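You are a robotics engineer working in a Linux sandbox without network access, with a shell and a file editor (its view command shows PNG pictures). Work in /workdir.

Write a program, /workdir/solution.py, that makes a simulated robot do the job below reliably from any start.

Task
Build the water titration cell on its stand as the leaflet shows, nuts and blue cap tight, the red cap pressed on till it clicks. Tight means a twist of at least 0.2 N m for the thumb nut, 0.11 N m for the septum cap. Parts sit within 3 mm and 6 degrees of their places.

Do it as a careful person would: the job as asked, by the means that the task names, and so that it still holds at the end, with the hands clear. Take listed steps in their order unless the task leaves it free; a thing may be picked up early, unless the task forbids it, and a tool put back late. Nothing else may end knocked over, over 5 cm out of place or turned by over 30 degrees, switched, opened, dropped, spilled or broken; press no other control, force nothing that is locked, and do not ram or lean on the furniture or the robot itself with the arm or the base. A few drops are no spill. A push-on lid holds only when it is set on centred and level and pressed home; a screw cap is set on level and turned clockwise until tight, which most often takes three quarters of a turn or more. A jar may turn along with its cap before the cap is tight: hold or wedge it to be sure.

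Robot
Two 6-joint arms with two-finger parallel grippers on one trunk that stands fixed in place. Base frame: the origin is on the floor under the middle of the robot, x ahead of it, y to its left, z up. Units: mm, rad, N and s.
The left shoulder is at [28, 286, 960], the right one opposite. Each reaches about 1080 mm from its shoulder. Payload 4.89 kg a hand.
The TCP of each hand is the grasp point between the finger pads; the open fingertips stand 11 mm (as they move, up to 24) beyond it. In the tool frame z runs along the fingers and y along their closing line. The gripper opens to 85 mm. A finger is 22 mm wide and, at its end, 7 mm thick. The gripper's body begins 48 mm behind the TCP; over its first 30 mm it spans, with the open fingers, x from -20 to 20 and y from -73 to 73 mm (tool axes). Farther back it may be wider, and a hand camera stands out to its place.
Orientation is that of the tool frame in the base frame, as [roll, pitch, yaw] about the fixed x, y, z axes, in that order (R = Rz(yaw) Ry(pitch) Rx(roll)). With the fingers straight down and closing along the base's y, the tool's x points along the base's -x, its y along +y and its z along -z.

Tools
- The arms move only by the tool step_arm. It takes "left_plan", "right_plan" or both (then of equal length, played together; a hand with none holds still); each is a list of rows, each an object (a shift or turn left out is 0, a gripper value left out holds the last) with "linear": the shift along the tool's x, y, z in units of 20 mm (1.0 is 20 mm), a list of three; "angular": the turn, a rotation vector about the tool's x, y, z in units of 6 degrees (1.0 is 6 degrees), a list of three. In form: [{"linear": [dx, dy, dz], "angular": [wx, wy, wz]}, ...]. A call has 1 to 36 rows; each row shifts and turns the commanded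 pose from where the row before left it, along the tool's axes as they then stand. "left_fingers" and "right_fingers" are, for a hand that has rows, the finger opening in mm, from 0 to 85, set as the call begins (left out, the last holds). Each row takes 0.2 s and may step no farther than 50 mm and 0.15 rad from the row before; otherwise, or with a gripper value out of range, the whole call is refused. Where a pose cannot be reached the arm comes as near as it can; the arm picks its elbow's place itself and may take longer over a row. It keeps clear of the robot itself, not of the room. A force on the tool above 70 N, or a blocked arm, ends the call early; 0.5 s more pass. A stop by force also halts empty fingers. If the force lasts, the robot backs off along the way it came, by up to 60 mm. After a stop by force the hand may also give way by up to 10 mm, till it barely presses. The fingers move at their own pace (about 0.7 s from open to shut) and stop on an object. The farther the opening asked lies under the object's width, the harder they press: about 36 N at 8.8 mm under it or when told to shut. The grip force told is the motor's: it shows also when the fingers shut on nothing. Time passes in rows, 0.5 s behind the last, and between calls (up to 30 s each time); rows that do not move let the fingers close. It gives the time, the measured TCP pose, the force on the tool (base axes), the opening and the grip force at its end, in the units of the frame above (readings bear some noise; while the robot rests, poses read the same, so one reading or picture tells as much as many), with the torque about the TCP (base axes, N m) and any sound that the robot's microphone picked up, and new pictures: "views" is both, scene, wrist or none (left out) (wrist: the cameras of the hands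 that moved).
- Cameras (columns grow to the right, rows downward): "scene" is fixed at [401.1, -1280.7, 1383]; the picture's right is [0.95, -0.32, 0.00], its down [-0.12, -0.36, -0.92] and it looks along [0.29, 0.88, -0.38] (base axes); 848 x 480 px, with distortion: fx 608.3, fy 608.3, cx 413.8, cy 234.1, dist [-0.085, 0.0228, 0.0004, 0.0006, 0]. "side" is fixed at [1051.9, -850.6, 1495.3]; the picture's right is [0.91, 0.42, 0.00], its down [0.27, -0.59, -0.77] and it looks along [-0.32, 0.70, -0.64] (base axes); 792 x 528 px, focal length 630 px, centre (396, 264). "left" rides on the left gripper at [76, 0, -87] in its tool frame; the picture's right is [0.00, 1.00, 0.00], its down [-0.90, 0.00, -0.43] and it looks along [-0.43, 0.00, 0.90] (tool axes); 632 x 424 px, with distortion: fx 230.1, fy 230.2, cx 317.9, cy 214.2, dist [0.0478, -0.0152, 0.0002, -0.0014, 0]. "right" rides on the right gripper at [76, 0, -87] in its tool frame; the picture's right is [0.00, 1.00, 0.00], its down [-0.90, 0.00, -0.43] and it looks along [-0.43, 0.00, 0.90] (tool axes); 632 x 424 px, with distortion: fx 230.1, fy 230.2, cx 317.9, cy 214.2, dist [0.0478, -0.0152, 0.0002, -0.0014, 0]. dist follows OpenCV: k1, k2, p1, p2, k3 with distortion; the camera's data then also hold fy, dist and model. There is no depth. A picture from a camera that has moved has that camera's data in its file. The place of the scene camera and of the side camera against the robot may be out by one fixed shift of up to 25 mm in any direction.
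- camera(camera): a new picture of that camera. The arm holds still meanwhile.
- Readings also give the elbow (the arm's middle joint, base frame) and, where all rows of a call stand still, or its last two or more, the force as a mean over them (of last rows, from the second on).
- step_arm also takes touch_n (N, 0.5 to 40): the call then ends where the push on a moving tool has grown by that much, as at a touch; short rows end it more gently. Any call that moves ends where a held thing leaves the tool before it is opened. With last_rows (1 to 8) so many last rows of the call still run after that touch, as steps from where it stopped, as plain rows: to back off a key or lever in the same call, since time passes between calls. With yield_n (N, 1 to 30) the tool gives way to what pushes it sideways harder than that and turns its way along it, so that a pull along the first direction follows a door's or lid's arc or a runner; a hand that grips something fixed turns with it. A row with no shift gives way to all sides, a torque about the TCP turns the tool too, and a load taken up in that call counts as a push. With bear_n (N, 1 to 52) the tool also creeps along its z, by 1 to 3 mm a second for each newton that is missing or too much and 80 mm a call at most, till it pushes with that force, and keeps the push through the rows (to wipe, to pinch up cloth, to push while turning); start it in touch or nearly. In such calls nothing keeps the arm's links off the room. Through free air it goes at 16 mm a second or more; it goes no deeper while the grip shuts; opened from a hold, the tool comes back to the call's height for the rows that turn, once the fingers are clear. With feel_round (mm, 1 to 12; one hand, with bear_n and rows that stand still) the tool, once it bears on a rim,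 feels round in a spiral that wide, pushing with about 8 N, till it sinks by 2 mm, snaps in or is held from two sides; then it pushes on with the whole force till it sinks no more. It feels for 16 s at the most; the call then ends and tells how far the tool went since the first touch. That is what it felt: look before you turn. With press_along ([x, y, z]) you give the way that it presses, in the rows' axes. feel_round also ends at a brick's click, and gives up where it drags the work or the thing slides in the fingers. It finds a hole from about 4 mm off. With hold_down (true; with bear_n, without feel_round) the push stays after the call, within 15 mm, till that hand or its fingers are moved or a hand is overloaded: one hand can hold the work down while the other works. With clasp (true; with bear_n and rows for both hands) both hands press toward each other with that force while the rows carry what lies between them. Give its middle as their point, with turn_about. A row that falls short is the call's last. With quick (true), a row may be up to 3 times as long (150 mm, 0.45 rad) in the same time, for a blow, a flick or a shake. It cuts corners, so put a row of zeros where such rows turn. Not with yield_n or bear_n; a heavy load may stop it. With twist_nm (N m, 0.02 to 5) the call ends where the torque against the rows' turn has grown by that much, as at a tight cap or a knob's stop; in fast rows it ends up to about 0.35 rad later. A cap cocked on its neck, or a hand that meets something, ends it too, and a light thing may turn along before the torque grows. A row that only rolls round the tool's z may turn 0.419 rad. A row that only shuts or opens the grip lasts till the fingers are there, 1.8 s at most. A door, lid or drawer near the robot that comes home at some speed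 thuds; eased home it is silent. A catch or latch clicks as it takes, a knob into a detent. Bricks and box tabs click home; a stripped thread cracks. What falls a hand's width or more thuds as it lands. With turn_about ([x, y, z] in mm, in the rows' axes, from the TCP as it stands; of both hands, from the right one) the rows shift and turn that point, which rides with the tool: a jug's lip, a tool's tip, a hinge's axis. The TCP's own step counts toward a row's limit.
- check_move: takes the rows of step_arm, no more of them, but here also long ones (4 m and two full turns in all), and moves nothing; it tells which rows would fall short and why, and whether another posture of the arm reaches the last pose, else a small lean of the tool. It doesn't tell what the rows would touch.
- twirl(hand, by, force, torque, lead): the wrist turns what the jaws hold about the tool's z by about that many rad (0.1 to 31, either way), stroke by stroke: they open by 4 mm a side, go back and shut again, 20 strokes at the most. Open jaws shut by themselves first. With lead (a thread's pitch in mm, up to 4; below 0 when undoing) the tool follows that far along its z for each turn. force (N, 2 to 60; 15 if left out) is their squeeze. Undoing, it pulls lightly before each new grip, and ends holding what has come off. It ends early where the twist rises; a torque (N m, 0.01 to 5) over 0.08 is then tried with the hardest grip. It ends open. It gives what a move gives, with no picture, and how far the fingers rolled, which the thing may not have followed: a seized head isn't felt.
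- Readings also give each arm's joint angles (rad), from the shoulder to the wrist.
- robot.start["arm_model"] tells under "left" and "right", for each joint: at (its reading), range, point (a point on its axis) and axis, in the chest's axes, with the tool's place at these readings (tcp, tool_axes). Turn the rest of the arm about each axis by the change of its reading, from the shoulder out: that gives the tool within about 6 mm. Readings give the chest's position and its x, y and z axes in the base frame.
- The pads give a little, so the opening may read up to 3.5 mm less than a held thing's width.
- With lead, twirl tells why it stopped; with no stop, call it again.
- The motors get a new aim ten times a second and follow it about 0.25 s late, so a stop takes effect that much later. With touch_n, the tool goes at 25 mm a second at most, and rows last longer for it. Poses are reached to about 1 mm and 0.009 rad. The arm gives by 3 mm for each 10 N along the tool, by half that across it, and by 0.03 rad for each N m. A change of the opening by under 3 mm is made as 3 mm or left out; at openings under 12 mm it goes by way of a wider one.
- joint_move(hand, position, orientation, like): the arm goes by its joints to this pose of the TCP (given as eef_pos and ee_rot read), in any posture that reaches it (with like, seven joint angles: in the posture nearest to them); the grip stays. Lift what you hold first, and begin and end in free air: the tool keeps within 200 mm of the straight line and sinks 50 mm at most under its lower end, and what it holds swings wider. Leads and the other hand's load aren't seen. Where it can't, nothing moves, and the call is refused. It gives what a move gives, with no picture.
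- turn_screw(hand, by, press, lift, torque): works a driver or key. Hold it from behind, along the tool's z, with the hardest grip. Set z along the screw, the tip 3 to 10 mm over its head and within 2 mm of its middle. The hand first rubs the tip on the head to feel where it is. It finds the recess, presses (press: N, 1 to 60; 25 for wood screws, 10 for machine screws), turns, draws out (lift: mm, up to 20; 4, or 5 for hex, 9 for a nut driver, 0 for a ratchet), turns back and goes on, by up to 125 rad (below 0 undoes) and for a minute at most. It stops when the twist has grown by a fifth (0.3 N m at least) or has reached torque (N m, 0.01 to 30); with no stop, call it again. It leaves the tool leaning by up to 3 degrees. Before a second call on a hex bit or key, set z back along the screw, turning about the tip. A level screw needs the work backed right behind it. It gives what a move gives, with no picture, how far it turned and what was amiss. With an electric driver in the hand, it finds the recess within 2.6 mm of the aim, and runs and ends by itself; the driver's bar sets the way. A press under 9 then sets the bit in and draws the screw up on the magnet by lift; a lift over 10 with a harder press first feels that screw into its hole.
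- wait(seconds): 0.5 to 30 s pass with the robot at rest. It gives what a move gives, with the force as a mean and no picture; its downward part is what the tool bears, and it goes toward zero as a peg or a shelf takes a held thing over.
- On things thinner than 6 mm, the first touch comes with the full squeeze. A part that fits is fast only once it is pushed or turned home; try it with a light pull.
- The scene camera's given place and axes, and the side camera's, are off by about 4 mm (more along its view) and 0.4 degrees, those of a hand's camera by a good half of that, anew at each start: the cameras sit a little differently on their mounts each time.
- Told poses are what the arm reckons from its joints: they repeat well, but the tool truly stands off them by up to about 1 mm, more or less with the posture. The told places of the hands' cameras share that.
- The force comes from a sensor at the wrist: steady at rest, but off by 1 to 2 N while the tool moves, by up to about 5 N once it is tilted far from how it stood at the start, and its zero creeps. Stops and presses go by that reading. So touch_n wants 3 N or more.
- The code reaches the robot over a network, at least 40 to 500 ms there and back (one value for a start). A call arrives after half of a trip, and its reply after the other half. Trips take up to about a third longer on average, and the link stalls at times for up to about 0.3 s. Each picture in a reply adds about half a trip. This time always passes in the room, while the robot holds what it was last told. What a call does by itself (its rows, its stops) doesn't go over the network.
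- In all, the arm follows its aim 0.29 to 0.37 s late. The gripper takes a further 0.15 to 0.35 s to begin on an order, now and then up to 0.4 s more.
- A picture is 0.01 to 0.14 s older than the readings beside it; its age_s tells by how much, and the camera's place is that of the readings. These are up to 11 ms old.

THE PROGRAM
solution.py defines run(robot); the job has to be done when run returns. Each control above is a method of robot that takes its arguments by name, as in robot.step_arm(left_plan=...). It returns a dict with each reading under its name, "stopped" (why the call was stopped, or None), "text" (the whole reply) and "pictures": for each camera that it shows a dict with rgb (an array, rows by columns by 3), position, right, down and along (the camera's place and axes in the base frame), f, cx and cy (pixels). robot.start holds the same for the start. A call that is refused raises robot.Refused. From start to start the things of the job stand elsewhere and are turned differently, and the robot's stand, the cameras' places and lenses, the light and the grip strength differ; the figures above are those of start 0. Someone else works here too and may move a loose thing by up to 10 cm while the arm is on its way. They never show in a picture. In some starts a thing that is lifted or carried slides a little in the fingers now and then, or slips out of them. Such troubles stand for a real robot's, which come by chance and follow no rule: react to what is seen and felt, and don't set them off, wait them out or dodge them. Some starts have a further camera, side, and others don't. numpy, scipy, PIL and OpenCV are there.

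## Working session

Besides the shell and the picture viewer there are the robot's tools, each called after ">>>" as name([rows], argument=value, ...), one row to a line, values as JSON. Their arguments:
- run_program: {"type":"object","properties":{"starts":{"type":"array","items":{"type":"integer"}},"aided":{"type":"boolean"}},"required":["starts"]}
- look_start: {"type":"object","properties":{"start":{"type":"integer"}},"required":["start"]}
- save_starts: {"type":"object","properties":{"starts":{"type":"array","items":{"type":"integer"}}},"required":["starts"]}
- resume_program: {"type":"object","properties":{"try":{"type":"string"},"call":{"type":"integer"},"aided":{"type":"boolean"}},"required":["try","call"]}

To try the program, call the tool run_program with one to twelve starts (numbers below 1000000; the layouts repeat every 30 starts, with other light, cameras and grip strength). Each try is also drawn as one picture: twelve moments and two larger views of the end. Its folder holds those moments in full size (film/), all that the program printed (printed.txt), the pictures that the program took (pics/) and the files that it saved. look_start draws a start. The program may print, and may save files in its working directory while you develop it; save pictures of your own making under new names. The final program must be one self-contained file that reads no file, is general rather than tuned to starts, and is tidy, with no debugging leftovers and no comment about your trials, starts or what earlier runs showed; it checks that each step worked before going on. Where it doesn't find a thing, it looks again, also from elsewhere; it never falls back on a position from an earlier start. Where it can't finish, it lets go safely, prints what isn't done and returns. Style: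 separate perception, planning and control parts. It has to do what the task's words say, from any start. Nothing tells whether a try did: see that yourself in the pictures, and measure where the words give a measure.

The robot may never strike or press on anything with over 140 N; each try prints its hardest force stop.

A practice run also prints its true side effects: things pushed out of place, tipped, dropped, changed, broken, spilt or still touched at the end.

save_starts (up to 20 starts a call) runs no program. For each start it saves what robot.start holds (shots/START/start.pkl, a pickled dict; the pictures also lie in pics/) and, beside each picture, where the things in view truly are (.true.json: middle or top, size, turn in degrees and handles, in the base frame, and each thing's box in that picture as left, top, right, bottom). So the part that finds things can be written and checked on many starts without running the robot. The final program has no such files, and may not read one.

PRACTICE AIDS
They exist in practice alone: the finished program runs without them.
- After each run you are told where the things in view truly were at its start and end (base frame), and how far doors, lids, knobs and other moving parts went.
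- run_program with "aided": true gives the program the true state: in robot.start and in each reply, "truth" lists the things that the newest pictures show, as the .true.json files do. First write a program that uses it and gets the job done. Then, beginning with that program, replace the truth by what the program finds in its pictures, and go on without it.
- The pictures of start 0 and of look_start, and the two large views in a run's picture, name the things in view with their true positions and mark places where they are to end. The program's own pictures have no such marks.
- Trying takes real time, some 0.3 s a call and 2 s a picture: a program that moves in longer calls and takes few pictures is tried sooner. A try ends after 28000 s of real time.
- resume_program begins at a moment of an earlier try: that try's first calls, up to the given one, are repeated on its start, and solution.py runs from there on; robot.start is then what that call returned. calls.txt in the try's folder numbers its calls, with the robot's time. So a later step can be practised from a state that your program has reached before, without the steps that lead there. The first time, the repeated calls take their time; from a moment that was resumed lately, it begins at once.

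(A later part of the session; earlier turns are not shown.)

```bash
cd /workdir/w && cat src/00_head.py src/15_things.py src/50_job.py
```

```text
"""Builds the water titration cell on its stand, in the order of the leaflet.

The file has five parts: the shapes of the things, perception, planning, control, and the job itself.
Units are mm, rad, N and s; poses are 4 x 4 matrices in the base frame unless said otherwise.
"""
import collections
import contextlib
import copy
import functools
import itertools
import re

import cv2
import numpy as np
from scipy.ndimage import maximum_filter
from scipy.spatial import ConvexHull
from scipy.spatial.distance import cdist
from scipy.spatial.transform import Rotation

HANDS = ('left', 'right')
BENCH = 740.0
UP = np.array([0.0, 0.0, 1.0])
DEG = np.pi / 180


def turn(axis, angle):
    return Rotation.from_rotvec(np.asarray(axis, float) * angle).as_matrix()


def rot_x(a):
    c, s = np.cos(a), np.sin(a)
    return np.array([[1, 0, 0], [0, c, -s], [0, s, c]])


def rot_y(a):
    c, s = np.cos(a), np.sin(a)
    return np.array([[c, 0, s], [0, 1, 0], [-s, 0, c]])


def rot_z(a):
    c, s = np.cos(a), np.sin(a)
    return np.array([[c, -s, 0], [s, c, 0], [0, 0, 1]])


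def pose(place=(0, 0, 0), axes=None):
    T = np.eye(4)
    T[:3, 3] = place
    if axes is not None:
        T[:3, :3] = axes
    return T


def inverse(T):
    return pose(-T[:3, :3].T @ T[:3, 3], T[:3, :3].T)


def apply(T, points):
    return np.asarray(points, float) @ T[:3, :3].T + T[:3, 3]


def shifted(T, by):
    return pose(T[:3, 3] + by, T[:3, :3])


def turned(T, axes, about):
    """T after the rotation `axes` about the point `about`."""
    return pose(about + axes @ (T[:3, 3] - about), axes @ T[:3, :3])


def unit(v):
    return v / np.maximum(np.linalg.norm(v, axis=-1, keepdims=True), 1e-9)


def heading(T):
    return np.arctan2(T[1, 0], T[0, 0])


def angle_between(a, b):
    return float(np.arccos(np.clip(unit(a) @ unit(b), -1, 1)))


def apart(A, B):
    """Level distance between two poses."""
    return float(np.linalg.norm(A[:2, 3] - B[:2, 3]))


def circle(n):
    a = np.arange(n) * 2 * np.pi / n
    return np.stack([np.cos(a), np.sin(a), 0 * a], 1)


def rounded_outline(*discs):
    points = np.vstack([circle(48)[:, :2] * radius + (x, y) for x, y, radius in discs])
    return points[ConvexHull(points).vertices]


# The stand's frame has x from the left post to the right one and y to the back; the cover's is the same.
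POSTS = [(-72.0, 30.0), (72.0, 30.0)]
PORTS = {'generator': (-20.5, 20.5), 'bush': (20.5, 20.5), 'septum': (-20.5, -20.5), 'stopper': (20.5, -20.5)}
COLLARS = [('generator', 15, 11), ('bush', 11.8, 8), ('septum', 9.2, 5.5), ('stopper', 10.2, 6.4)]
HOLES = [(-66, 24, 11.2), (-46, -24, 8.3), (-21, 24, 6.8), (0, -24, 6.8), (23, 24, 4.6), (46, -24, 5.6), (69, 24, 3.4)]

SHAPES = {
    'stand': Shape(Slab.box(-95, 95, -70, 70, 0, 25), Slab.box(-112.5, 112.5, -57, 57, 0, 3, edges=''),
                   *[Tube(5.5, 3, 8, at=(x, y), edges='') for x in (-104, 104) for y in (-46.5, 46.5)],
                   Tube(36, 25, 38, 30),
                   *[Tube(7, 25, 110, at=at, edges='ts') for at in POSTS],
                   *[Tube(4, 110, 134, at=at, edges='s') for at in POSTS],
                   *[Tube(3, 134, 135, at=at, edges='t') for at in POSTS], spacing=4),
    'stud': Shape(Tube(4, 0, 24, edges='s'), Tube(3, 24, 25, edges='t')),
    'leaflet': Shape(Slab.box(-210, 210, 0, 297, -2, 0), spacing=8),
    'holder': Shape(Slab.box(-92, 92, -48, 48, 0, 30),
                    *[Tube(r, 29.9, 30, at=(x, y), edges='t', clear=True) for x, y, r in HOLES], spacing=4),
    'cell': Shape(Tube(27.5, 0, 28, 24.5, clear=True, edges='i'), Tube(24.5, 0, 4.5, clear=True, edges='t'),
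                  Tube(34, 28, 33, 28, clear=True, edges=''), Tube(41, 33, 42, 34, clear=True, edges=''),
                  Tube(46.5, 42, 81, 43.5, clear=True, edges='ib'), Tube(54, 73, 77, 46.5, clear=True, edges='tj'),
                  spacing=4),
    'seal ring': Shape(Tube(55, 0, 8, 48, colour='orange')),
    'stirrer': Shape(Tube(4.5, 1.5, 23.5, colour='white', edges='s'), Tube(3, 0, 25, edges='tb')),
    'stirrer flanks': Shape(Tube(4.3, 3, 22, edges='s')),
    'cover': Shape(Slab(rounded_outline((0, 0, 56), *[(x, y, 14.5) for x, y in POSTS]), 0, 10, colour='white'),
                   *[Tube(outer, 10, 24, bore + 0.8, at=PORTS[port], edges='t') for port, outer, bore in COLLARS],
                   *[Tube(bore, 23.1, 23.2, at=PORTS[port], edges='t', clear=True) for port, _, bore in COLLARS],
                   *[Tube(4.6, 9.9, 10, at=at, edges='t', clear=True) for at in POSTS], spacing=4),
    'nut': Shape(Tube(9, 0, 3, 4.2, edges='bjs'), Tube(12.5, 3, 15, 4.2, colour='metal', edges='tbis')),
    'septum': Shape(Tube(5, 0, 6), Tube(8.5, 6, 14, colour='pink')),
    'blue cap': Shape(Tube(14, 0, 19.5, 9, colour='blue', edges='tbjs'), Tube(9.2, 17, 19.5, 4, edges='i')),
    'stopper': Shape(Tube(6.1, 0, 12, 3, colour='purple', edges='bjs'),
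                     Tube(9.5, 12, 22, 3, colour='purple', edges='tbis')),
    'bush': Shape(Tube(7.6, 0, 14, 4.5, colour='black', edges='bjs'),
                  Tube(11, 14, 24, 4.5, colour='black', edges='tbis')),
    'drain': Shape(Tube(2.5, 0, 70), Tube(6, 70, 88, colour='yellow')),
    'indicator': Shape(Tube(4, 0, 70), Tube(7, 70, 96, colour='green'), Tube(3.5, 96, 101)),
    'generator': Shape(Tube(10.5, 0, 62, clear=True), Tube(14, 62, 86, 7.5, colour='blue')),
    'drying tube': Shape(Tube(7, 0, 16), Tube(11, 16, 62),
                         Tube(11, 22, 55.5, 10.9, colour='tan', edges='tb', clear=True), Tube(8.5, 62, 70)),
    'red cap': Shape(Tube(11.5, 0, 8, 8.7, colour='red', edges='bjs'), Tube(11.5, 8, 13, colour='red', edges='ts')),
}


# Where a part is gripped: its width there, the stretch along its axis, how far to either side of the axis
# the fingertips have to stay above that stretch once the part is in place, the gripped spot seen from above,
# and how far the middle of the fingertips may be from that spot.
Grip = collections.namedtuple('Grip', 'width low high ledge at aside', defaults=(11, (0, 0), 16))
GRIPS = {
    'cell': Grip(11.5, 62, 81, 11, (0, 48.3)),
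    'seal ring': Grip(7.5, 3, 8, 11, (0, 51.3)),
    'stirrer': Grip(9, 0, 25),
    'cover': Grip(30, 11.5, 24, 20, PORTS['generator'], 2),
    'nut': Grip(25.5, 2.5, 15, 20),
    'septum': Grip(17, 7.2, 14, 4),
    'blue cap': Grip(28, 10, 19.5, 20),
    'stopper': Grip(19, 13.3, 22, 4),
    'bush': Grip(22, 15.3, 24, 5),
    'drain': Grip(12, 72, 88, 8),
    'indicator': Grip(14, 73, 96, 8),
    'generator': Grip(28, 66, 86, 8),
    'drying tube': Grip(22, 38, 62, 0),
    'red cap': Grip(23, 2, 13, 0),
}
SPARE_GRIPS = {'drying tube': Grip(22, 16, 34), 'generator': Grip(21, 25, 48), 'indicator': Grip(8, 35, 57)}
RODS = ('drain', 'indicator')
CANNOT_STAND = ('stirrer', *RODS)
HARDEST_PUSH = 58

# The leaflet's steps: the part, what it goes on, its place in the stand's frame, how far it slides in on the way there
# and how far short of it the hand may be stopped; the push that then sends it home; the twist that makes it tight,
# with its thread's pitch; and how far above its place it has to be let go.
Step = collections.namedtuple('Step', 'kind host place entry short push twist pitch drop', defaults=(0,) * 4)
STEPS = [
    Step('cell', 'stand', pose((0, 0, 25)), 13, 4),
    Step('seal ring', 'cell', pose((0, 0, 102)), 4, 3, drop=2),
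    Step('stirrer', 'cell', pose((-12.5, 0, 34), rot_y(np.pi / 2)), 0, 8, drop=32),
    Step('cover', 'stand', pose((0, 0, 110)), 25, 3),
    *[Step('nut', 'stud', pose((*post, 120)), 15, 10.5, twist=0.33, pitch=1.25) for post in POSTS],
    Step('septum', 'cover', pose((*PORTS['septum'], 128)), 6, 3.5, push=20),
    Step('blue cap', 'septum', pose((*PORTS['septum'], 126.3)), 16, 10.5, twist=0.22, pitch=2.7),
    Step('stopper', 'cover', pose((*PORTS['stopper'], 122)), 12, 9.5, push=50),
    Step('bush', 'cover', pose((*PORTS['bush'], 120)), 14, 11.5, push=50),
    Step('drain', 'stopper', pose((*PORTS['stopper'], 74)), 70, 15, push=25),
    Step('indicator', 'bush', pose((*PORTS['bush'], 76)), 68, 15, push=25),
    Step('generator', 'cover', pose((*PORTS['generator'], 74.3)), 60, 15, push=25),
    Step('drying tube', 'generator', pose((*PORTS['generator'], 142)), 18, 14, push=25),
    Step('red cap', 'drying tube', pose((*PORTS['generator'], 204)), 8, 5.5, push=50),
]
STEP_OF = {step.kind: step for step in STEPS}


def finger_tip(opening):
    """How far the fingertips stand beyond the TCP."""
    return float(np.interp(opening, [0, 12, 25, 40, 60, 72, 85], [24.2, 24.6, 24.0, 22.7, 19.2, 15.8, 10.9]))


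def pad_shape(opening, thickness=7.2):
    """Both finger pads, in the tool frame after a quarter turn about its x."""
    tip = finger_tip(opening)
    outline = rounded_outline((6, tip - 5, 5), (-6, tip - 5, 5), (10.5, tip - 37, 0.5), (-10.5, tip - 37, 0.5))
    return Shape(*[Slab(outline, low, low + thickness, edges='tb') for low in (opening / 2, -opening / 2 - thickness)])


def lowest_tip(axes, opening=0):
    """The point between the fingertips that touches a level face, in the tool frame."""
    lean = np.clip(-axes[2, 0], -0.9, 0.9)
    corner = np.array([6 * np.clip(lean / 0.05, -1, 1), 0, finger_tip(opening) - 5])
    return corner + 5 * np.array([lean, 0, np.sqrt(1 - lean ** 2)])


@functools.lru_cache(64)
def hand_boxes(opening):
    """The hand as boxes in the tool frame: their poses and half sizes. The two pads come first."""
    y, z = opening / 2, finger_tip(opening)
    crank = np.interp(opening, [10, 40, 85], [60, 63, 66]), np.interp(opening, [10, 40, 85], [-65, -72, -87])
    links = [((y + 3.75, z - 33.75), (y + 3.75, z - 3.75), 3.75, 11), ((y + 10.5, z - 42), (y + 10.5, z - 9.5), 3.5, 8),
             ((y + 8, z - 45), (y + 26, z - 51), 6, 13.5), ((y + 7.7, z - 44.5), (13, -78), 6.5, 20),
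             ((y + 26, z - 51), crank, 6, 13.5)]
    boxes = []
    for a, b, thick, wide in links:
        for side in (1, -1):
            a3, b3 = np.array([0, side * a[0], a[1]]), np.array([0, side * b[0], b[1]])
            along = b3 - a3
            boxes.append((pose((a3 + b3) / 2, rot_x(np.arctan2(-along[1], along[2]))),
                          (wide, thick, np.linalg.norm(along) / 2 + thick)))
    for x, z, half in ((0, -56, (20, 28, 8)), (0, -83, (20, 56, 20)), (0, -150, (38, 38, 50)),
                       (-44, -102, (12, 18, 20)), (85, -101, (18, 22, 17)), (53, -118, (17, 10, 13))):
        boxes.append((pose((x, 0, z)), half))
    return np.array([T for T, _ in boxes]), np.array([half for _, half in boxes], float)


CUBE = np.array(list(itertools.product((-1, 1), repeat=3)))


@functools.lru_cache(64)
def hand_corners(opening):
    return np.array([apply(T, CUBE * half) for T, half in zip(*hand_boxes(opening))])


# ======================================================================================================
# The job
# ======================================================================================================

# Where the camera is held to look over the bench: x and y in the stand's frame, and its turn in degrees.
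SURVEY = [(-400, -170, 0), (-370, 10, 25), (-150, 0, -25), (-140, -180, 0),
          (110, -180, 0), (120, 0, 25), (340, 10, -25), (360, -170, 0)]
SECOND_SURVEY = [(460, -90, 30), (420, 60, 0), (240, -100, -20), (230, 40, 10), (0, -160, 30),
                 (-240, 40, -10), (-260, -100, 20), (-440, 60, 0), (-470, -90, -30)]
TRIES = 6


class Bench:
    """The two arms at the bench: moving about and looking. One arm works while the other rests."""

    def __init__(self, robot):
        self.robot = robot
        self.arms = {hand: Arm(robot, hand) for hand in HANDS}
        self.scene = Scene()
        self.busy = None  # the hand that works
        self.setbacks = collections.Counter()  # how often each arm found no way during the present step

    def room(self, arm, *but):
        return Room(self.scene.clouds(*but) + [resting_cloud(other_hand(arm.hand))])

    def travel(self, arm, goal, opening=None, part=None):
        """Goes over everything to the goal, with a part in the hand or else with the jaws set to `opening`."""
        load = apply(inverse(arm.pose), part.cloud) if part else None
        trip = self.room(arm, part), arm.hand, arm.aim, goal, max(round(arm.opening), opening or 0), load
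        way = part and low_route(*trip)
        if part and not way: log('   no low route')  # dev
        way = way or route(*trip)
        if way is None and opening and opening < arm.opening - 3:
            arm.jaws(opening)
            way = route(*trip[:4], opening)
        if way is None:
            self.setbacks[arm.hand] += 1
            raise Trouble(f'the {arm.hand} arm has no way to get there')
        arm.follow(way, fingers=opening)

    def withdraw(self):
        """Brings the working arm to rest."""
        arm = self.arms[self.busy]
        if np.linalg.norm(untwist(inverse(arm.pose) @ resting(arm.hand))[:3]) > 20:
            self.travel(arm, resting(arm.hand))

    def use(self, hand):
        if self.busy != hand:
            self.busy = other_hand(hand)
            self.withdraw()
            self.busy = hand
        return self.arms[hand]

    def look_from(self, eye, yaw):
        """A picture from about this place, or from higher up if there is no room, by the hand that suits best."""
        axes = leaning(heading(self.scene.stand.pose) + np.pi / 2 + yaw, 0)
        wanted = pose(eye - axes @ CAMERA[:3, 3], axes)
        goals = {hand: within_reach(hand, wanted) for hand in HANDS}
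        hand = min(HANDS, key=lambda hand: apart(goals[hand], wanted) + 0.1 * np.linalg.norm(eye - shoulder(hand))
                   + 1e4 * (joints(hand, goals[hand]) is None))
        arm = self.use(hand)
        room, goal = self.room(arm), goals[hand]
        while room.gap(hand, goal, 85) < 15 and goal[2, 3] < BENCH + 330:
            goal = within_reach(hand, shifted(goal, UP * 15))
        self.travel(arm, goal, 85)
        return arm.look()

    def look_over(self, spots, height):
        return [self.look_from(apply(self.scene.stand.pose, (x, y, height)), yaw * DEG) for x, y, yaw in spots]

    def find_stand(self):
        """Looks from high above wherever the fixed cameras suggest the stand, and then all along the bench."""
        scene = self.scene
        fixed = [View(picture, Camera()) for name, picture in self.robot.start['pictures'].items() if name not in HANDS]
        area = pose((720, -150, BENCH)), (-430, -750), (430, 750)
        suggested = [found for view in fixed for found in search('stand', [view], area)]
        suggested = [T for _, T in sorted(suggested, key=lambda found: -found[0])]
        for T in suggested + [pose((760, y, BENCH), rot_z(-np.pi / 2)) for y in (0, -280, 280, -560)]:
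            scene.stand.pose = T
            view = self.look_from(apply(T, (0, -130, 400)), 0)
            if scene.locate(scene.stand, [view], around(T[:3, 3], 200)):
                return
        raise Trouble('the stand cannot be found')

    def survey(self):
        scene = self.scene
        self.find_stand()
        scene.leaflet.pose = scene.stand.pose @ pose((0, 220, 0), rot_x(64 * DEG))
        views = self.look_over(SURVEY, 305)
        scene.leaflet.pose = None
        scene.locate(scene.stand, views, around(scene.stand.pose[:3, 3], 90))
        scene.leaflet.pose = find_leaflet(views, scene.stand.pose)
        for thing in (scene.holder, *scene.parts):
            scene.locate(thing, views)
        if any(thing.pose is None for thing in (scene.holder, *scene.parts)):
            views += self.look_over(SECOND_SURVEY, 320)
            for thing in (scene.holder, *scene.parts):
                thing.sure = thing.sure or scene.locate(thing, views)
        self.calibrate(views)

    def look_closely(self, point):
        """Pictures of a point from three sides, from as low as the things round it allow."""
        ahead = heading(self.scene.stand.pose) + np.pi / 2
        return [self.look_from(point + rot_z(ahead + yaw) @ (25, 0, 0) + UP * 175, yaw) for yaw in (-0.9, 0, 0.9)]

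    def find(self, part):
        """Looks for a part round where it last was, then all over the bench, then from other places.

        Whatever may be the part is examined from close by.
        """
        scene, last, views = self.scene, part.pose, []
        part.pose, examined = None, []
        rounds = [(SURVEY, 320, None), (SECOND_SURVEY, 320, None)]
        if last is not None:
            x, y, _ = apply(inverse(scene.stand.pose), apply(last, part.shape.middle))
            spots = [(x + dx, min(y, 30) + dy, yaw) for dx, dy, yaw in ((60, -60, 20), (0, 30, 0), (-60, -60, -20))]
            rounds.insert(0, (spots, 300, around(last[:3, 3], 200)))
        for spots, height, area in rounds:
            views += self.look_over(spots, height)
            scene.review(views)
            enough = len(examined) + 3
            for match, T in scene.candidates(part, views, area, True):
                point = apply(T, part.shape.middle)
                if match < 0.25 or len(examined) == enough:
                    break
                if all(np.linalg.norm(point - other) > 20 for _, _, other in examined):
                    views += self.look_closely(point) if part.shape.small else []
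                    found = scene.candidates(part, views, around(point, 30 + part.shape.extent), True)
                    examined.append((*(found[0] if found else (0, T)), point))
                    if examined[-1][0] > 0.47:
                        return scene.note(part, examined[-1][1])
        match, T, _ = max(examined, key=lambda item: item[0], default=(0, None, None))
        if match < 0.3:
            raise Trouble(f'the {part.kind} cannot be found')
        return scene.note(part, T)

    def calibrate(self, views):
        """Corrects the hand cameras by how the things and the finger pads appear from different places."""
        things = self.scene.things(self.scene.leaflet)
        for arm in [arm for arm in self.arms.values() if arm.pads] * 2:
            items = [(thing.shape, thing.pose, nearest_views(views, thing.middle, 4), resting_doubt(thing))
                     for thing in things]
            poses = fit(items + [arm.pads], (2, 1.5), self.scene.others(), arm.camera)
            for thing, T in zip(things, poses):
                thing.pose = T
```

>>> resume_program(try="045_start646", call=81, aided=true)

```text
start 646: the program ran to its end; ended at 664 s after 131 calls; force stops 0; side effects: none; picture: runs/046_start646/film.png
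truly, at the start (base frame, mm): titration cell middle [845.0, 133.0, 780.0], turned -167.0 degrees; cell stirrer middle [518.0, 86.0, 745.0], turned -121.0 degrees; seal ring middle [774.0, 302.0, 744.0], turned 172.0 degrees; cell cover middle [595.0, 301.0, 752.0], turned -101.0 degrees; septum middle [720.0, -255.0, 771.0], turned -84.0 degrees; electrode bush middle [672.0, -325.0, 752.0], turned -127.0 degrees; bored stopper middle [870.0, -107.0, 751.0], turned 142.0 degrees; indicator electrode middle [766.0, -227.0, 794.0], turned -84.0 degrees; drain tube middle [769.0, -274.0, 788.0], turned -84.0 degrees; generator electrode middle [839.0, -216.0, 783.0], turned -56.0 degrees; drying tube middle [532.0, -41.0, 775.0], turned -56.0 degrees; thumb nut middle [841.0, -2.0, 747.0], turned -9.0 degrees; thumb nut middle [517.0, -173.0, 747.0], turned 89.0 degrees; septum cap middle [550.0, -110.0, 750.0], turned 102.0 degrees; drying tube cap middle [851.0, -62.0, 746.0], turned 116.0 degrees; electrode holder middle [739.0, -207.0, 755.0], turned -84.0 degrees
truly, at the end (base frame, mm): titration cell middle [720.0, 21.0, 806.0], turned 176.0 degrees; cell stirrer middle [703.0, 20.0, 775.0], turned 93.0 degrees; seal ring middle [720.0, 21.0, 846.0], turned 142.0 degrees; cell cover middle [595.0, 301.0, 752.0], turned -101.0 degrees; septum middle [720.0, -255.0, 771.0], turned -84.0 degrees; electrode bush middle [672.0, -325.0, 752.0], turned -127.0 degrees; bored stopper middle [870.0, -107.0, 751.0], turned 142.0 degrees; indicator electrode middle [766.0, -227.0, 794.0], turned -84.0 degrees; drain tube middle [735.0, 21.0, 806.0], turned -66.0 degrees; generator electrode middle [839.0, -216.0, 783.0], turned -56.0 degrees; drying tube middle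 [532.0, -41.0, 775.0], turned -56.0 degrees; thumb nut middle [841.0, -2.0, 747.0], turned -9.0 degrees; thumb nut middle [517.0, -173.0, 747.0], turned 89.0 degrees; septum cap middle [550.0, -110.0, 750.0], turned 102.0 degrees; drying tube cap middle [851.0, -62.0, 746.0], turned 116.0 degrees
Trying again, as the drain is not in the jaws.
Trying again, as there is no way to grip the drain.
Trying again, as there is no way to grip the drain.
Trying again, as there is no way to grip the drain.
Trying again, as there is no way to grip the drain.
Trying again, as there is no way to grip the drain.
Not done: centring the stirrer, cover, nut, nut, septum, blue cap, stopper, bush, drain, indicator, generator, drying tube, red cap.
```

```bash
cd /workdir && grep -E "DROPPED|NOTE|TRUE|PLAN|STAGE|TROUBLE|TAP|BAR|locate" runs/046_start646/log.txt | cut -c1-200; cat w/src/35_grasp.py
```

```text
PLAN borrow right 4.4 tilt [3, 0]
DROPPED
TROUBLE the drain is not in the jaws
   locate drain [(0.59, array([734.,  22., 806.]), 0.8), (0.56, array([735.,  21., 807.]), 0.8)]
   locate drain [(0.59, array([735.,  22., 808.]), 0.8), (0.52, array([737.,  22., 807.]), 0.8)]
NOTE drain [735.4   21.86 808.  ] 38 True
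   TRUE drain [-0.4 -0.9 -2. ] tilt 38
TROUBLE there is no way to grip the drain
   locate drain [(0.6, array([734.,  22., 805.]), 0.8), (0.58, array([736.,  22., 806.]), 0.8)]
   locate drain [(0.62, array([739.,  21., 806.]), 0.9), (0.61, array([733.,  22., 805.]), 0.8)]
NOTE drain [739.04  20.68 806.02] 29 True
   TRUE drain [-4.   0.3 -0. ] tilt 38
TROUBLE there is no way to grip the drain
   locate drain [(0.59, array([734.,  22., 806.]), 0.8), (0.56, array([735.,  21., 807.]), 0.8)]
   locate drain [(0.62, array([735.,  21., 804.]), 0.8), (0.56, array([739.,  21., 807.]), 0.9)]
NOTE drain [735.27  21.41 803.98] 34 True
   TRUE drain [-0.3 -0.4  2. ] tilt 38
TROUBLE there is no way to grip the drain
   locate drain [(0.58, array([735.,  21., 806.]), 0.8), (0.56, array([734.,  22., 805.]), 0.8)]
   locate drain [(0.6, array([733.,  22., 806.]), 0.8), (0.58, array([739.,  20., 807.]), 0.9)]
NOTE drain [733.07  22.26 805.96] 38 True
   TRUE drain [ 1.9 -1.3  0. ] tilt 38
TROUBLE there is no way to grip the drain
   locate drain [(0.6, array([734.,  22., 804.]), 0.8), (0.59, array([736.,  21., 807.]), 0.8)]
   locate drain [(0.59, array([733.,  22., 805.]), 0.8), (0.58, array([739.,  21., 808.]), 0.9)]
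NOTE drain [732.78  22.34 805.33] 38 True
   TRUE drain [ 2.2 -1.3  0.7] tilt 38
TROUBLE there is no way to grip the drain
   locate drain [(0.57, array([736.,  22., 807.]), 0.8), (0.53, array([733.,  22., 804.]), 0.8)]
   locate drain [(0.6, array([733.,  22., 806.]), 0.8), (0.59, array([737.,  21., 809.]), 0.8)]
NOTE drain [733.07  22.39 806.07] 38 True
   TRUE drain [ 1.9 -1.4 -0.1] tilt 38
TROUBLE there is no way to grip the drain


# A way to take a part from one pose to another. `hold` is the tool's pose in the part's frame, `width` the part's
# width between the pads and `opening` that of the jaws on the way down to it.
Transfer = collections.namedtuple('Transfer', 'cost hand hold source target width opening')
SPIN_STEP = 15 * DEG
LAYING_AIR = 6  # a part that is laid down may be let go this far above the bench


def spins(kind, T):
    """The poses that put a part in the same place as T does, and whose y axis is level."""
    if not is_round(kind):
        return [T]
    if is_lying(T):
        y = unit(np.cross(UP, T[:3, 2]))
        return [pose(T[:3, 3], np.column_stack([np.cross(side * y, T[:3, 2]), side * y, T[:3, 2]])) for side in (1, -1)]
    return [T @ pose(axes=rot_z(a)) for a in np.arange(0, 2 * np.pi - 0.01, SPIN_STEP)]


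def best_hold(grip, tilt, floors, seated):
    """The tool's pose on a part at this tilt from its axis, and the length of the contact.

    The fingertips stay above each floor (a normal and a level in the part's frame) and, if the part is to be
    seated, above the gripped stretch's lower end.
    """
    axes = leaning(0, tilt)
    x, z = np.meshgrid(np.arange(-grip.aside, grip.aside + 0.1, 1), np.arange(grip.low - 12, grip.high + 12, 0.5))
    tips = np.column_stack([x.ravel(), 0 * x.ravel(), z.ravel()])
    edge = tips[:, None] + np.linspace(-11, 11, 12)[:, None] * axes[:, 0]
    allowed = np.ones(len(tips), bool)
    for normal, level in floors:
        allowed &= (edge @ normal).min(1) >= level + 1.3
    if seated:
        allowed &= ((edge[..., 2] >= grip.low) | (np.abs(edge[..., 0]) > grip.ledge + 1)).all(1)
    line = (np.outer(np.arange(grip.low + 0.25, grip.high, 0.5), UP) - tips[:, None]) @ axes
    inset = np.minimum(np.minimum(11 - np.abs(line[..., 0]), -line[..., 2]), 26 + line[..., 2])
    contact = 0.5 * ramp(inset, 0, 2.5).sum(1) * allowed
    merit = np.minimum(contact, 22) + 0.02 * np.clip(inset, 0, 8).sum(1) * allowed - 0.02 * np.abs(tips[:, 0])
    merit -= 0.01 * np.abs(tips[:, 2] - (grip.low + grip.high) / 2)
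    k = merit.argmax()
    return pose(tips[k] - finger_tip(grip.width) * axes[:, 2], axes), contact[k]


def holds(kind, grip, source, target, seated):
    """The holds across a part that suit it at both ends of a transfer, each with its cost and width."""
    leans = [np.arctan2(-T[2, 0], T[2, 2]) for T in (source, target)]
    angles = leans[1] + np.radians([0, 8, -8, 15, -15, 22, -22, 30, -30, 38, -38, 45, -45, 52, -52])
    for angle, clear in itertools.product(angles, (0, 3.5) if grip.low < 4 else (0,)):
        tilts = [abs(np.angle(np.exp(1j * (angle - lean)))) / DEG for lean in leans]
        if max(tilts) > (31 if seated and kind not in CANNOT_STAND else 56):
            continue
        floors = [(T[2, :3], (SHAPES[kind].cloud @ T[2, :3]).min() + by)
                  for T, by in ((source, clear), (target, -LAYING_AIR * (is_lying(target) and not seated)))]
        hold, contact = best_hold(grip, angle, floors, seated and kind != 'stirrer')
        eye = apply(hold, CAMERA[:3, 3])
        head_hides_tip = seated and kind in RODS and abs(eye[0]) < 0.12 * eye[2]
        if contact < 1.8 or head_hides_tip:
            continue
        cost = (tilts[0] + (3 if seated else 1) * tilts[1]) / 30 + 6 / contact + 0.1 * clear
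        if kind == 'cover':
            for yaw in (45, 135, 225, 315):
                yield cost, pose((*grip.at, 0), rot_z(yaw * DEG)) @ hold, grip.width
        else:
            for side in (1, -1)[:1 + (grip.at[1] > 0)]:
                yield cost, shifted(hold, (0, side * grip.at[1], 0)), grip.width


def end_holds(kind, source):
    """The holds on the two ends of a lying part."""
    shape = SHAPES[kind]
    width = np.ptp(shape.cloud @ source[:3, :3].T @ unit(source[:3, 2] * (1, 1, 0)))
    for tilt, aside in itertools.product((0, 15, -15, 30, -30, 45, -45), (0, 7, -7)) if width < 72 else ():
        axes = leaning(np.arctan2(source[1, 1], source[0, 1]), tilt * DEG)
        tip = apply(source, shape.middle + (0, aside, 0))
        tip[2] = BENCH + 1 + 11 * np.sin(abs(tilt) * DEG)
        x, _, z = (apply(source, shape.middle) - tip) @ axes
        if min(11 - abs(x), -z) > 1.5:
            hold = inverse(source) @ pose(tip - finger_tip(width) * axes[:, 2], axes)
            yield 2 + abs(tilt) / 15 + abs(aside) / 7, hold, width


def all_holds(kind, source, target, seated):
    """A lying part that is only moved to another spot may also be held in a spare way."""
    yield from holds(kind, GRIPS[kind], source, target, seated)
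    if not seated and is_lying(source) and source[2, 0] * target[2, 0] > 0.5:
        yield from end_holds(kind, source)
        if kind in SPARE_GRIPS:
            yield from holds(kind, SPARE_GRIPS[kind], source, target, seated)


class Site:
    """One end of a transfer: the poses that the part may have there, and what is around it.

    `supports` are the things that the fingertips come close to by design; `rise` is the straight way up from there,
    and `spare` the reach that should be left there for corrections.
    """

    def __init__(self, poses, obstacles, supports, rise, sweep=0, spare=8):
        self.poses, self.room, self.supports = poses, Room(obstacles), Room(supports)
        self.rise, self.sweep, self.spare = rise, sweep, spare

    def cost(self, hand, T, opening):
        """What it costs to have the tool at T; infinite if it cannot get there."""
        q = joints(hand, T)
        if q is None or joints(hand, shifted(T, UP * self.rise)) is None or lowest(T, opening) < 0.6:
            return np.inf
        if apply(T, hand_corners(opening)[10:])[..., 2].min() < BENCH + 8 or self.room.arm_gap(hand, T) < 12:
            return np.inf
        gap = 12.0
        for lift in (0, 12, 30, 55):
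            raised = shifted(T, UP * lift)
            gap = min(gap, self.room.hand_gap(raised, opening, gap))
            if gap < 1.5 or self.supports.hand_gap(raised, opening, 2.0) < 0.3:
                return np.inf
        return 8 / gap + 0.25 * abs(q[5]) + max(0, self.spare - spare_reach(hand, shifted(T, UP * self.rise))) / 4

    def best(self, hand, hold, opening):
        """The cheapest of the part's poses for this hold. A part to be screwed needs room for a stroke."""
        costs = np.array([self.cost(hand, T @ hold, opening) for T in self.poses])
        costs = np.max([np.roll(costs, k) for k in range(self.sweep + 1)], axis=0)
        return costs.min(), self.poses[costs.argmin()]


def plan_transfer(kind, source, target, hand_costs, seated):
    """The cheapest way to take a part from one site to the other, or None."""
    def postures_at(site):
        groups = {}
        for T in site.poses:
            groups.setdefault(round(np.arctan2(-T[2, 0], T[2, 2]) / (np.pi / 2)) % 4, []).append(T)
        for poses in groups.values():
            part = copy.copy(site)
            part.poses = poses
            yield part

    options = [(cost + hand_cost + (5 - margin) / 2, hand, hold, a, b, width, width + 2 * margin)
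               for a in postures_at(source) for b in postures_at(target)
               for cost, hold, width in all_holds(kind, a.poses[0], b.poses[0], seated)
               for hand, hand_cost in hand_costs.items() for margin in (5, 2.5)]
    best = Transfer(np.inf, *[None] * 6)
    for cost, hand, hold, a, b, width, opening in sorted(options, key=lambda option: option[0]):
        if cost + 1.4 >= best.cost:
            break
        there, start = a.best(hand, hold, opening)
        if cost + there + 0.7 < best.cost:
            here, end = b.best(hand, hold, width + 6)
            if cost + there + here < best.cost:
                best = Transfer(cost + there + here, hand, hold, start, end, width, opening)
    return best if best.hand else None


def other_hand(hand):
    return HANDS[1 - HANDS.index(hand)]


def pick_site(scene, part):
    supports = scene.supports(part)
    return Site(spins(part.kind, part.pose), scene.clouds(part, *supports), [thing.cloud for thing in supports],
                45 if supports else 12, spare=20 if part.kind in RODS else 8)


def hover_height(step):
    """How far above its place a part is held for aiming."""
    return 60 if step.kind == 'stirrer' else step.entry + (14 if step.kind in RODS else 25)


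def sighting(part, step, place):
    """The tool's pose in which its camera sees a held rod's tip reach to just short of the middle of the bore."""
    radius, mouth = part.shape.pieces[0].outer, apply(place, UP * step.entry)
    rod = shifted(place, UP * hover_height(step))
    tool, tip = rod @ inverse(part.in_hand), apply(rod, UP * radius)
    sight = unit(tip - apply(tool, CAMERA[:3, 3]))
    landing = tip + sight * (mouth - tip)[2] / sight[2]
    return shifted(tool, mouth + unit(sight * (1, 1, 0)) * (1.5 - radius / sight[2]) - landing)


def nearest_spin(kind, place, T):
    """The pose that puts a part in its place with the least turn from T."""
    if kind == 'stirrer' and place[:3, 2] @ T[:3, 2] < 0:
        place = turned(place, rot_z(np.pi), apply(place, SHAPES[kind].middle))
    if not is_round(kind):
        return place
    rest = place[:3, :3].T @ T[:3, :3]
    return place @ pose(axes=rot_z(np.arctan2(rest[1, 0] - rest[0, 1], rest[0, 0] + rest[1, 1])))


def seat_site(scene, step):
    """The site of a step's place."""
    place = shifted(scene.place_of(step), UP * step.drop)
    poses = spins(step.kind, place)
    if step.kind == 'stirrer':
        poses += spins(step.kind, turned(place, rot_z(np.pi), apply(place, SHAPES['stirrer'].middle)))
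    supports = [part for part in scene.parts if part.fitted and part.kind in ('cover', step.host)]
    return Site(poses, scene.clouds(scene.part_for(step), *supports), [part.cloud for part in supports],
                hover_height(step), 6 if step.twist else 0, 28 if step.kind in RODS else 14)


def free_spots(scene, part, count=6):
    """Spots on the bench that have room around them and are easy to reach, the best first."""
    grid = apply(scene.stand.pose, [(x, y, 0) for x in range(-480, 481, 30) for y in range(-180, 121, 30)])
    points = np.vstack([cloud[::4] for cloud in scene.clouds(part)])
    room = (cdist(grid[:, :2], points[:, :2]) - 0.5 * np.minimum(points[:, 2] - BENCH, 120)).min(1)
    reach = np.min([np.abs(np.linalg.norm((grid - shoulder(hand))[:, :2], axis=1) - 700) for hand in HANDS], 0)
    merit = np.minimum(room, 110) - 0.15 * reach - 0.07 * np.linalg.norm(grid - part.middle, axis=1)
    spots = []
    for spot in grid[np.argsort(-merit)]:
        if len(spots) < count and all(np.linalg.norm(spot - other) > 70 for other in spots):
            spots.append(spot * (1, 1, 0))
    return spots


def plan_fitting(scene, step, hand_costs):
    """A way to take a step's part straight to its place, or None."""
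    return plan_transfer(step.kind, pick_site(scene, scene.part_for(step)), seat_site(scene, step), hand_costs, True)


def gets_boxed_in(scene, part, step, hand_costs):
    """Whether the growing cell will leave little or no room for taking the part of a later step."""
    later = scene.before(step)
    transfer = plan_fitting(later, step, hand_costs)
    if transfer is None:
        return True
    grasp = transfer.hand, transfer.source @ transfer.hold, transfer.opening
    return pick_site(later, later.part_for(step)).cost(*grasp) > pick_site(scene, part).cost(*grasp) + 1.3


def plan_staging(scene, part, step, hand_costs):
    """A way to stand a step's part on a free spot or else to lay it there, so that it can be taken on; or None."""
    kind, source, clouds, spots = part.kind, pick_site(scene, part), scene.clouds(part), free_spots(scene, part)

    def site(axes, spot):
        return Site(spins(kind, shifted(on_bench(part.shape, axes), spot)), clouds, [], 30)

    def take_on(source, spot):
        if kind in CANNOT_STAND:
            return plan_transfer(kind, source, seat_site(scene, step), hand_costs, True)
        return plan_transfer(kind, source, site(np.eye(3), spot), hand_costs, False)

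    for spot in spots if kind not in CANNOT_STAND else ():
        transfer = take_on(source, spot)
        if transfer:
            return transfer
    tilt = np.arccos(part.pose[2, 2]) if is_lying(part.pose) else np.pi / 2
    for yaw, spot, hand in itertools.product((180, 135, 225), spots, HANDS):
        axes = rot_z(bearing(hand, spot) + yaw * DEG) @ rot_y(tilt)
        transfer = plan_transfer(kind, source, site(axes, spot + UP * LAYING_AIR), hand_costs, False)
        if transfer and take_on(site(axes, spot), spot):
            return transfer
    if part.pose[2, 2] < -0.7 and np.linalg.norm((spots[0] - part.middle)[:2]) > 40:
        return plan_transfer(kind, source, site(rot_x(np.pi), spots[0]), hand_costs, False)
    return None


def plan_dragging(scene, part):
    """How to drag or roll a low part away from what it lies against: the hand, the pose in which its shut fingertips
    rest on the part, and their way from there. None if there is no room for that.
    """
    room, cloud = Room(scene.clouds(part, *scene.supports(part))), part.cloud
    if np.ptp(cloud[:, 2]) > 30 or is_in_holder(part.kind, part.pose):
        return None
    top = cloud[cloud[:, 2] > cloud[:, 2].max() - 1.5].mean(0) * (1, 1, 0) + UP * cloud[:, 2].max()
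    ways = sorted(circle(8) @ rot_z(np.arctan2(part.pose[1, 2], part.pose[0, 2])).T,
                  key=lambda way: -sum(np.sqrt(room.gap_of_points(cloud + by * way, 0, 60)) for by in (8, 20, 35)))
    site = Site([], scene.clouds(part), [], 30)
    leans = [(0, 0), (0, 15), (0, -15), (30, 0), (45, 0)]
    for way, (lean, tilt), ahead, yaw, hand in itertools.product(ways[:3], leans, (-4, 0, 4), (0, 180, 90, 270), HANDS):
        axes = leaning(np.arctan2(way[1], way[0]) + yaw * DEG, lean * DEG) @ rot_x(tilt * DEG)
        T = pose(top + ahead * way - axes @ lowest_tip(axes), axes)
        if all(site.cost(hand, shifted(T, by * way), 0) < np.inf for by in (0, 18, 35)):
            return hand, T, 35 * way
    return None


# The stirrer is nudged with the drain tube's tip, which has this much room round the middle of the cell's floor.
# It touches the stirrer at a fixed distance from the stirrer's core, a stretch of its axis to both sides of its middle.
TIP_ROOM, TIP_DISTANCE, CORE = 21.3, 7, 8


def plan_borrowing(scene, step, hand_costs):
    """A way to hold a step's rod so that its tip reaches all over the cell's floor, or None."""
    rod = scene.part_for(step)
    clouds = [cloud + shift for cloud in scene.clouds(rod) for shift in TIP_ROOM * circle(6)]
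    site = Site(spins(rod.kind, pose(scene['stirrer'].middle - 1.5 * UP))[::2], clouds, [], 95, spare=28)
    return plan_transfer(rod.kind, pick_site(scene, rod), site, hand_costs, True)


def plan_shelving(scene, step, hand_costs):
    """A way to stand a step's rod in the holder, or None."""
    rod = scene.part_for(step)
    site = Site(spins(rod.kind, scene.holder.pose @ pose(IN_HOLDER[rod.kind])), scene.clouds(rod), [], 45, spare=20)
    return plan_transfer(rod.kind, pick_site(scene, rod), site, hand_costs, True)


def tip_at(rod, point):
    """The tool's pose in which a borrowed rod stands upright with its tip at a point."""
    return pose(point, rod.taken.target[:3, :3]) @ inverse(rod.in_hand)


def stirrer_offsets(T, place):
    """How far the stirrer at T is from its place, along itself and across, and the turn that it needs."""
    middle, axes = SHAPES['stirrer'].middle, np.column_stack([T[:3, 2], np.cross(UP, T[:3, 2])])
    x, y = place[:3, 2] @ axes
    return *(apply(T, middle) - apply(place, middle)) @ axes, np.arctan2(y * np.sign(x), abs(x))


def is_centred(T, place, within=1.4):
    along, across, skew = stirrer_offsets(T, place)
    return np.hypot(along, across) < within and abs(skew) < 2 * within * DEG


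def plan_flank_push(along, across, skew):
    """How far beside its middle the stirrer is pushed on a flank, and how far it is to go across.

    For each mm of both, it turns by a 200th of a radian.
    """
    inward, to_straighten = -np.copysign(1, across), 200 / CORE * abs(skew)
    if abs(along) >= 5 and abs(across) < 10:  # with no room between one end and the wall, the other is swung round
        return -np.copysign(CORE, along), -inward * min(9, 13 - abs(across))
    if abs(along) > 3:
        return 0, -across
    if abs(across) > 10:
        return 0, inward * (abs(across) - min(7, to_straighten))
    shift = -across if to_straighten < abs(across) + 0.8 else inward * min(10, (abs(across) + to_straighten) / 2)
    return np.clip(200 * skew / shift, -CORE, CORE), shift


def plan_nudge(T, place):
    """The next push on the stirrer at T: where the tip begins and ends, at the height of the stirrer's axis."""
    along, across, skew = stirrer_offsets(T, place)
    middle, centre = (apply(P, SHAPES['stirrer'].middle) for P in (T, place))
    last = abs(across) < 0.8 and abs(skew) < 2.5 * DEG
    if abs(along) < 5 and (last or abs(along) > 3 and abs(across) < 4):
        way, travel = -np.sign(along) * T[:3, 2], abs(along)
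        touch = middle - (CORE + TIP_DISTANCE) * way
    else:
        lever, shift = plan_flank_push(along, across, skew)
        way, travel = np.sign(shift) * np.cross(UP, T[:3, 2]), abs(shift) * (1 + lever ** 2 / 400)
        touch = middle + lever * T[:3, 2] - TIP_DISTANCE * way
    out = touch - 3 * way - centre
    return centre + out * min(1, TIP_ROOM / np.linalg.norm(out)), touch + travel * way


def gap_to_stirrer(T, tip):
    """The level way from the tip to where it would touch the stirrer at T."""
    way = (apply(T, SHAPES['stirrer'].middle) - tip) * (1, 1, 0)
    way -= T[:3, 2] * np.clip(way @ T[:3, 2], -CORE, CORE)
    return way - TIP_DISTANCE * unit(way)
```

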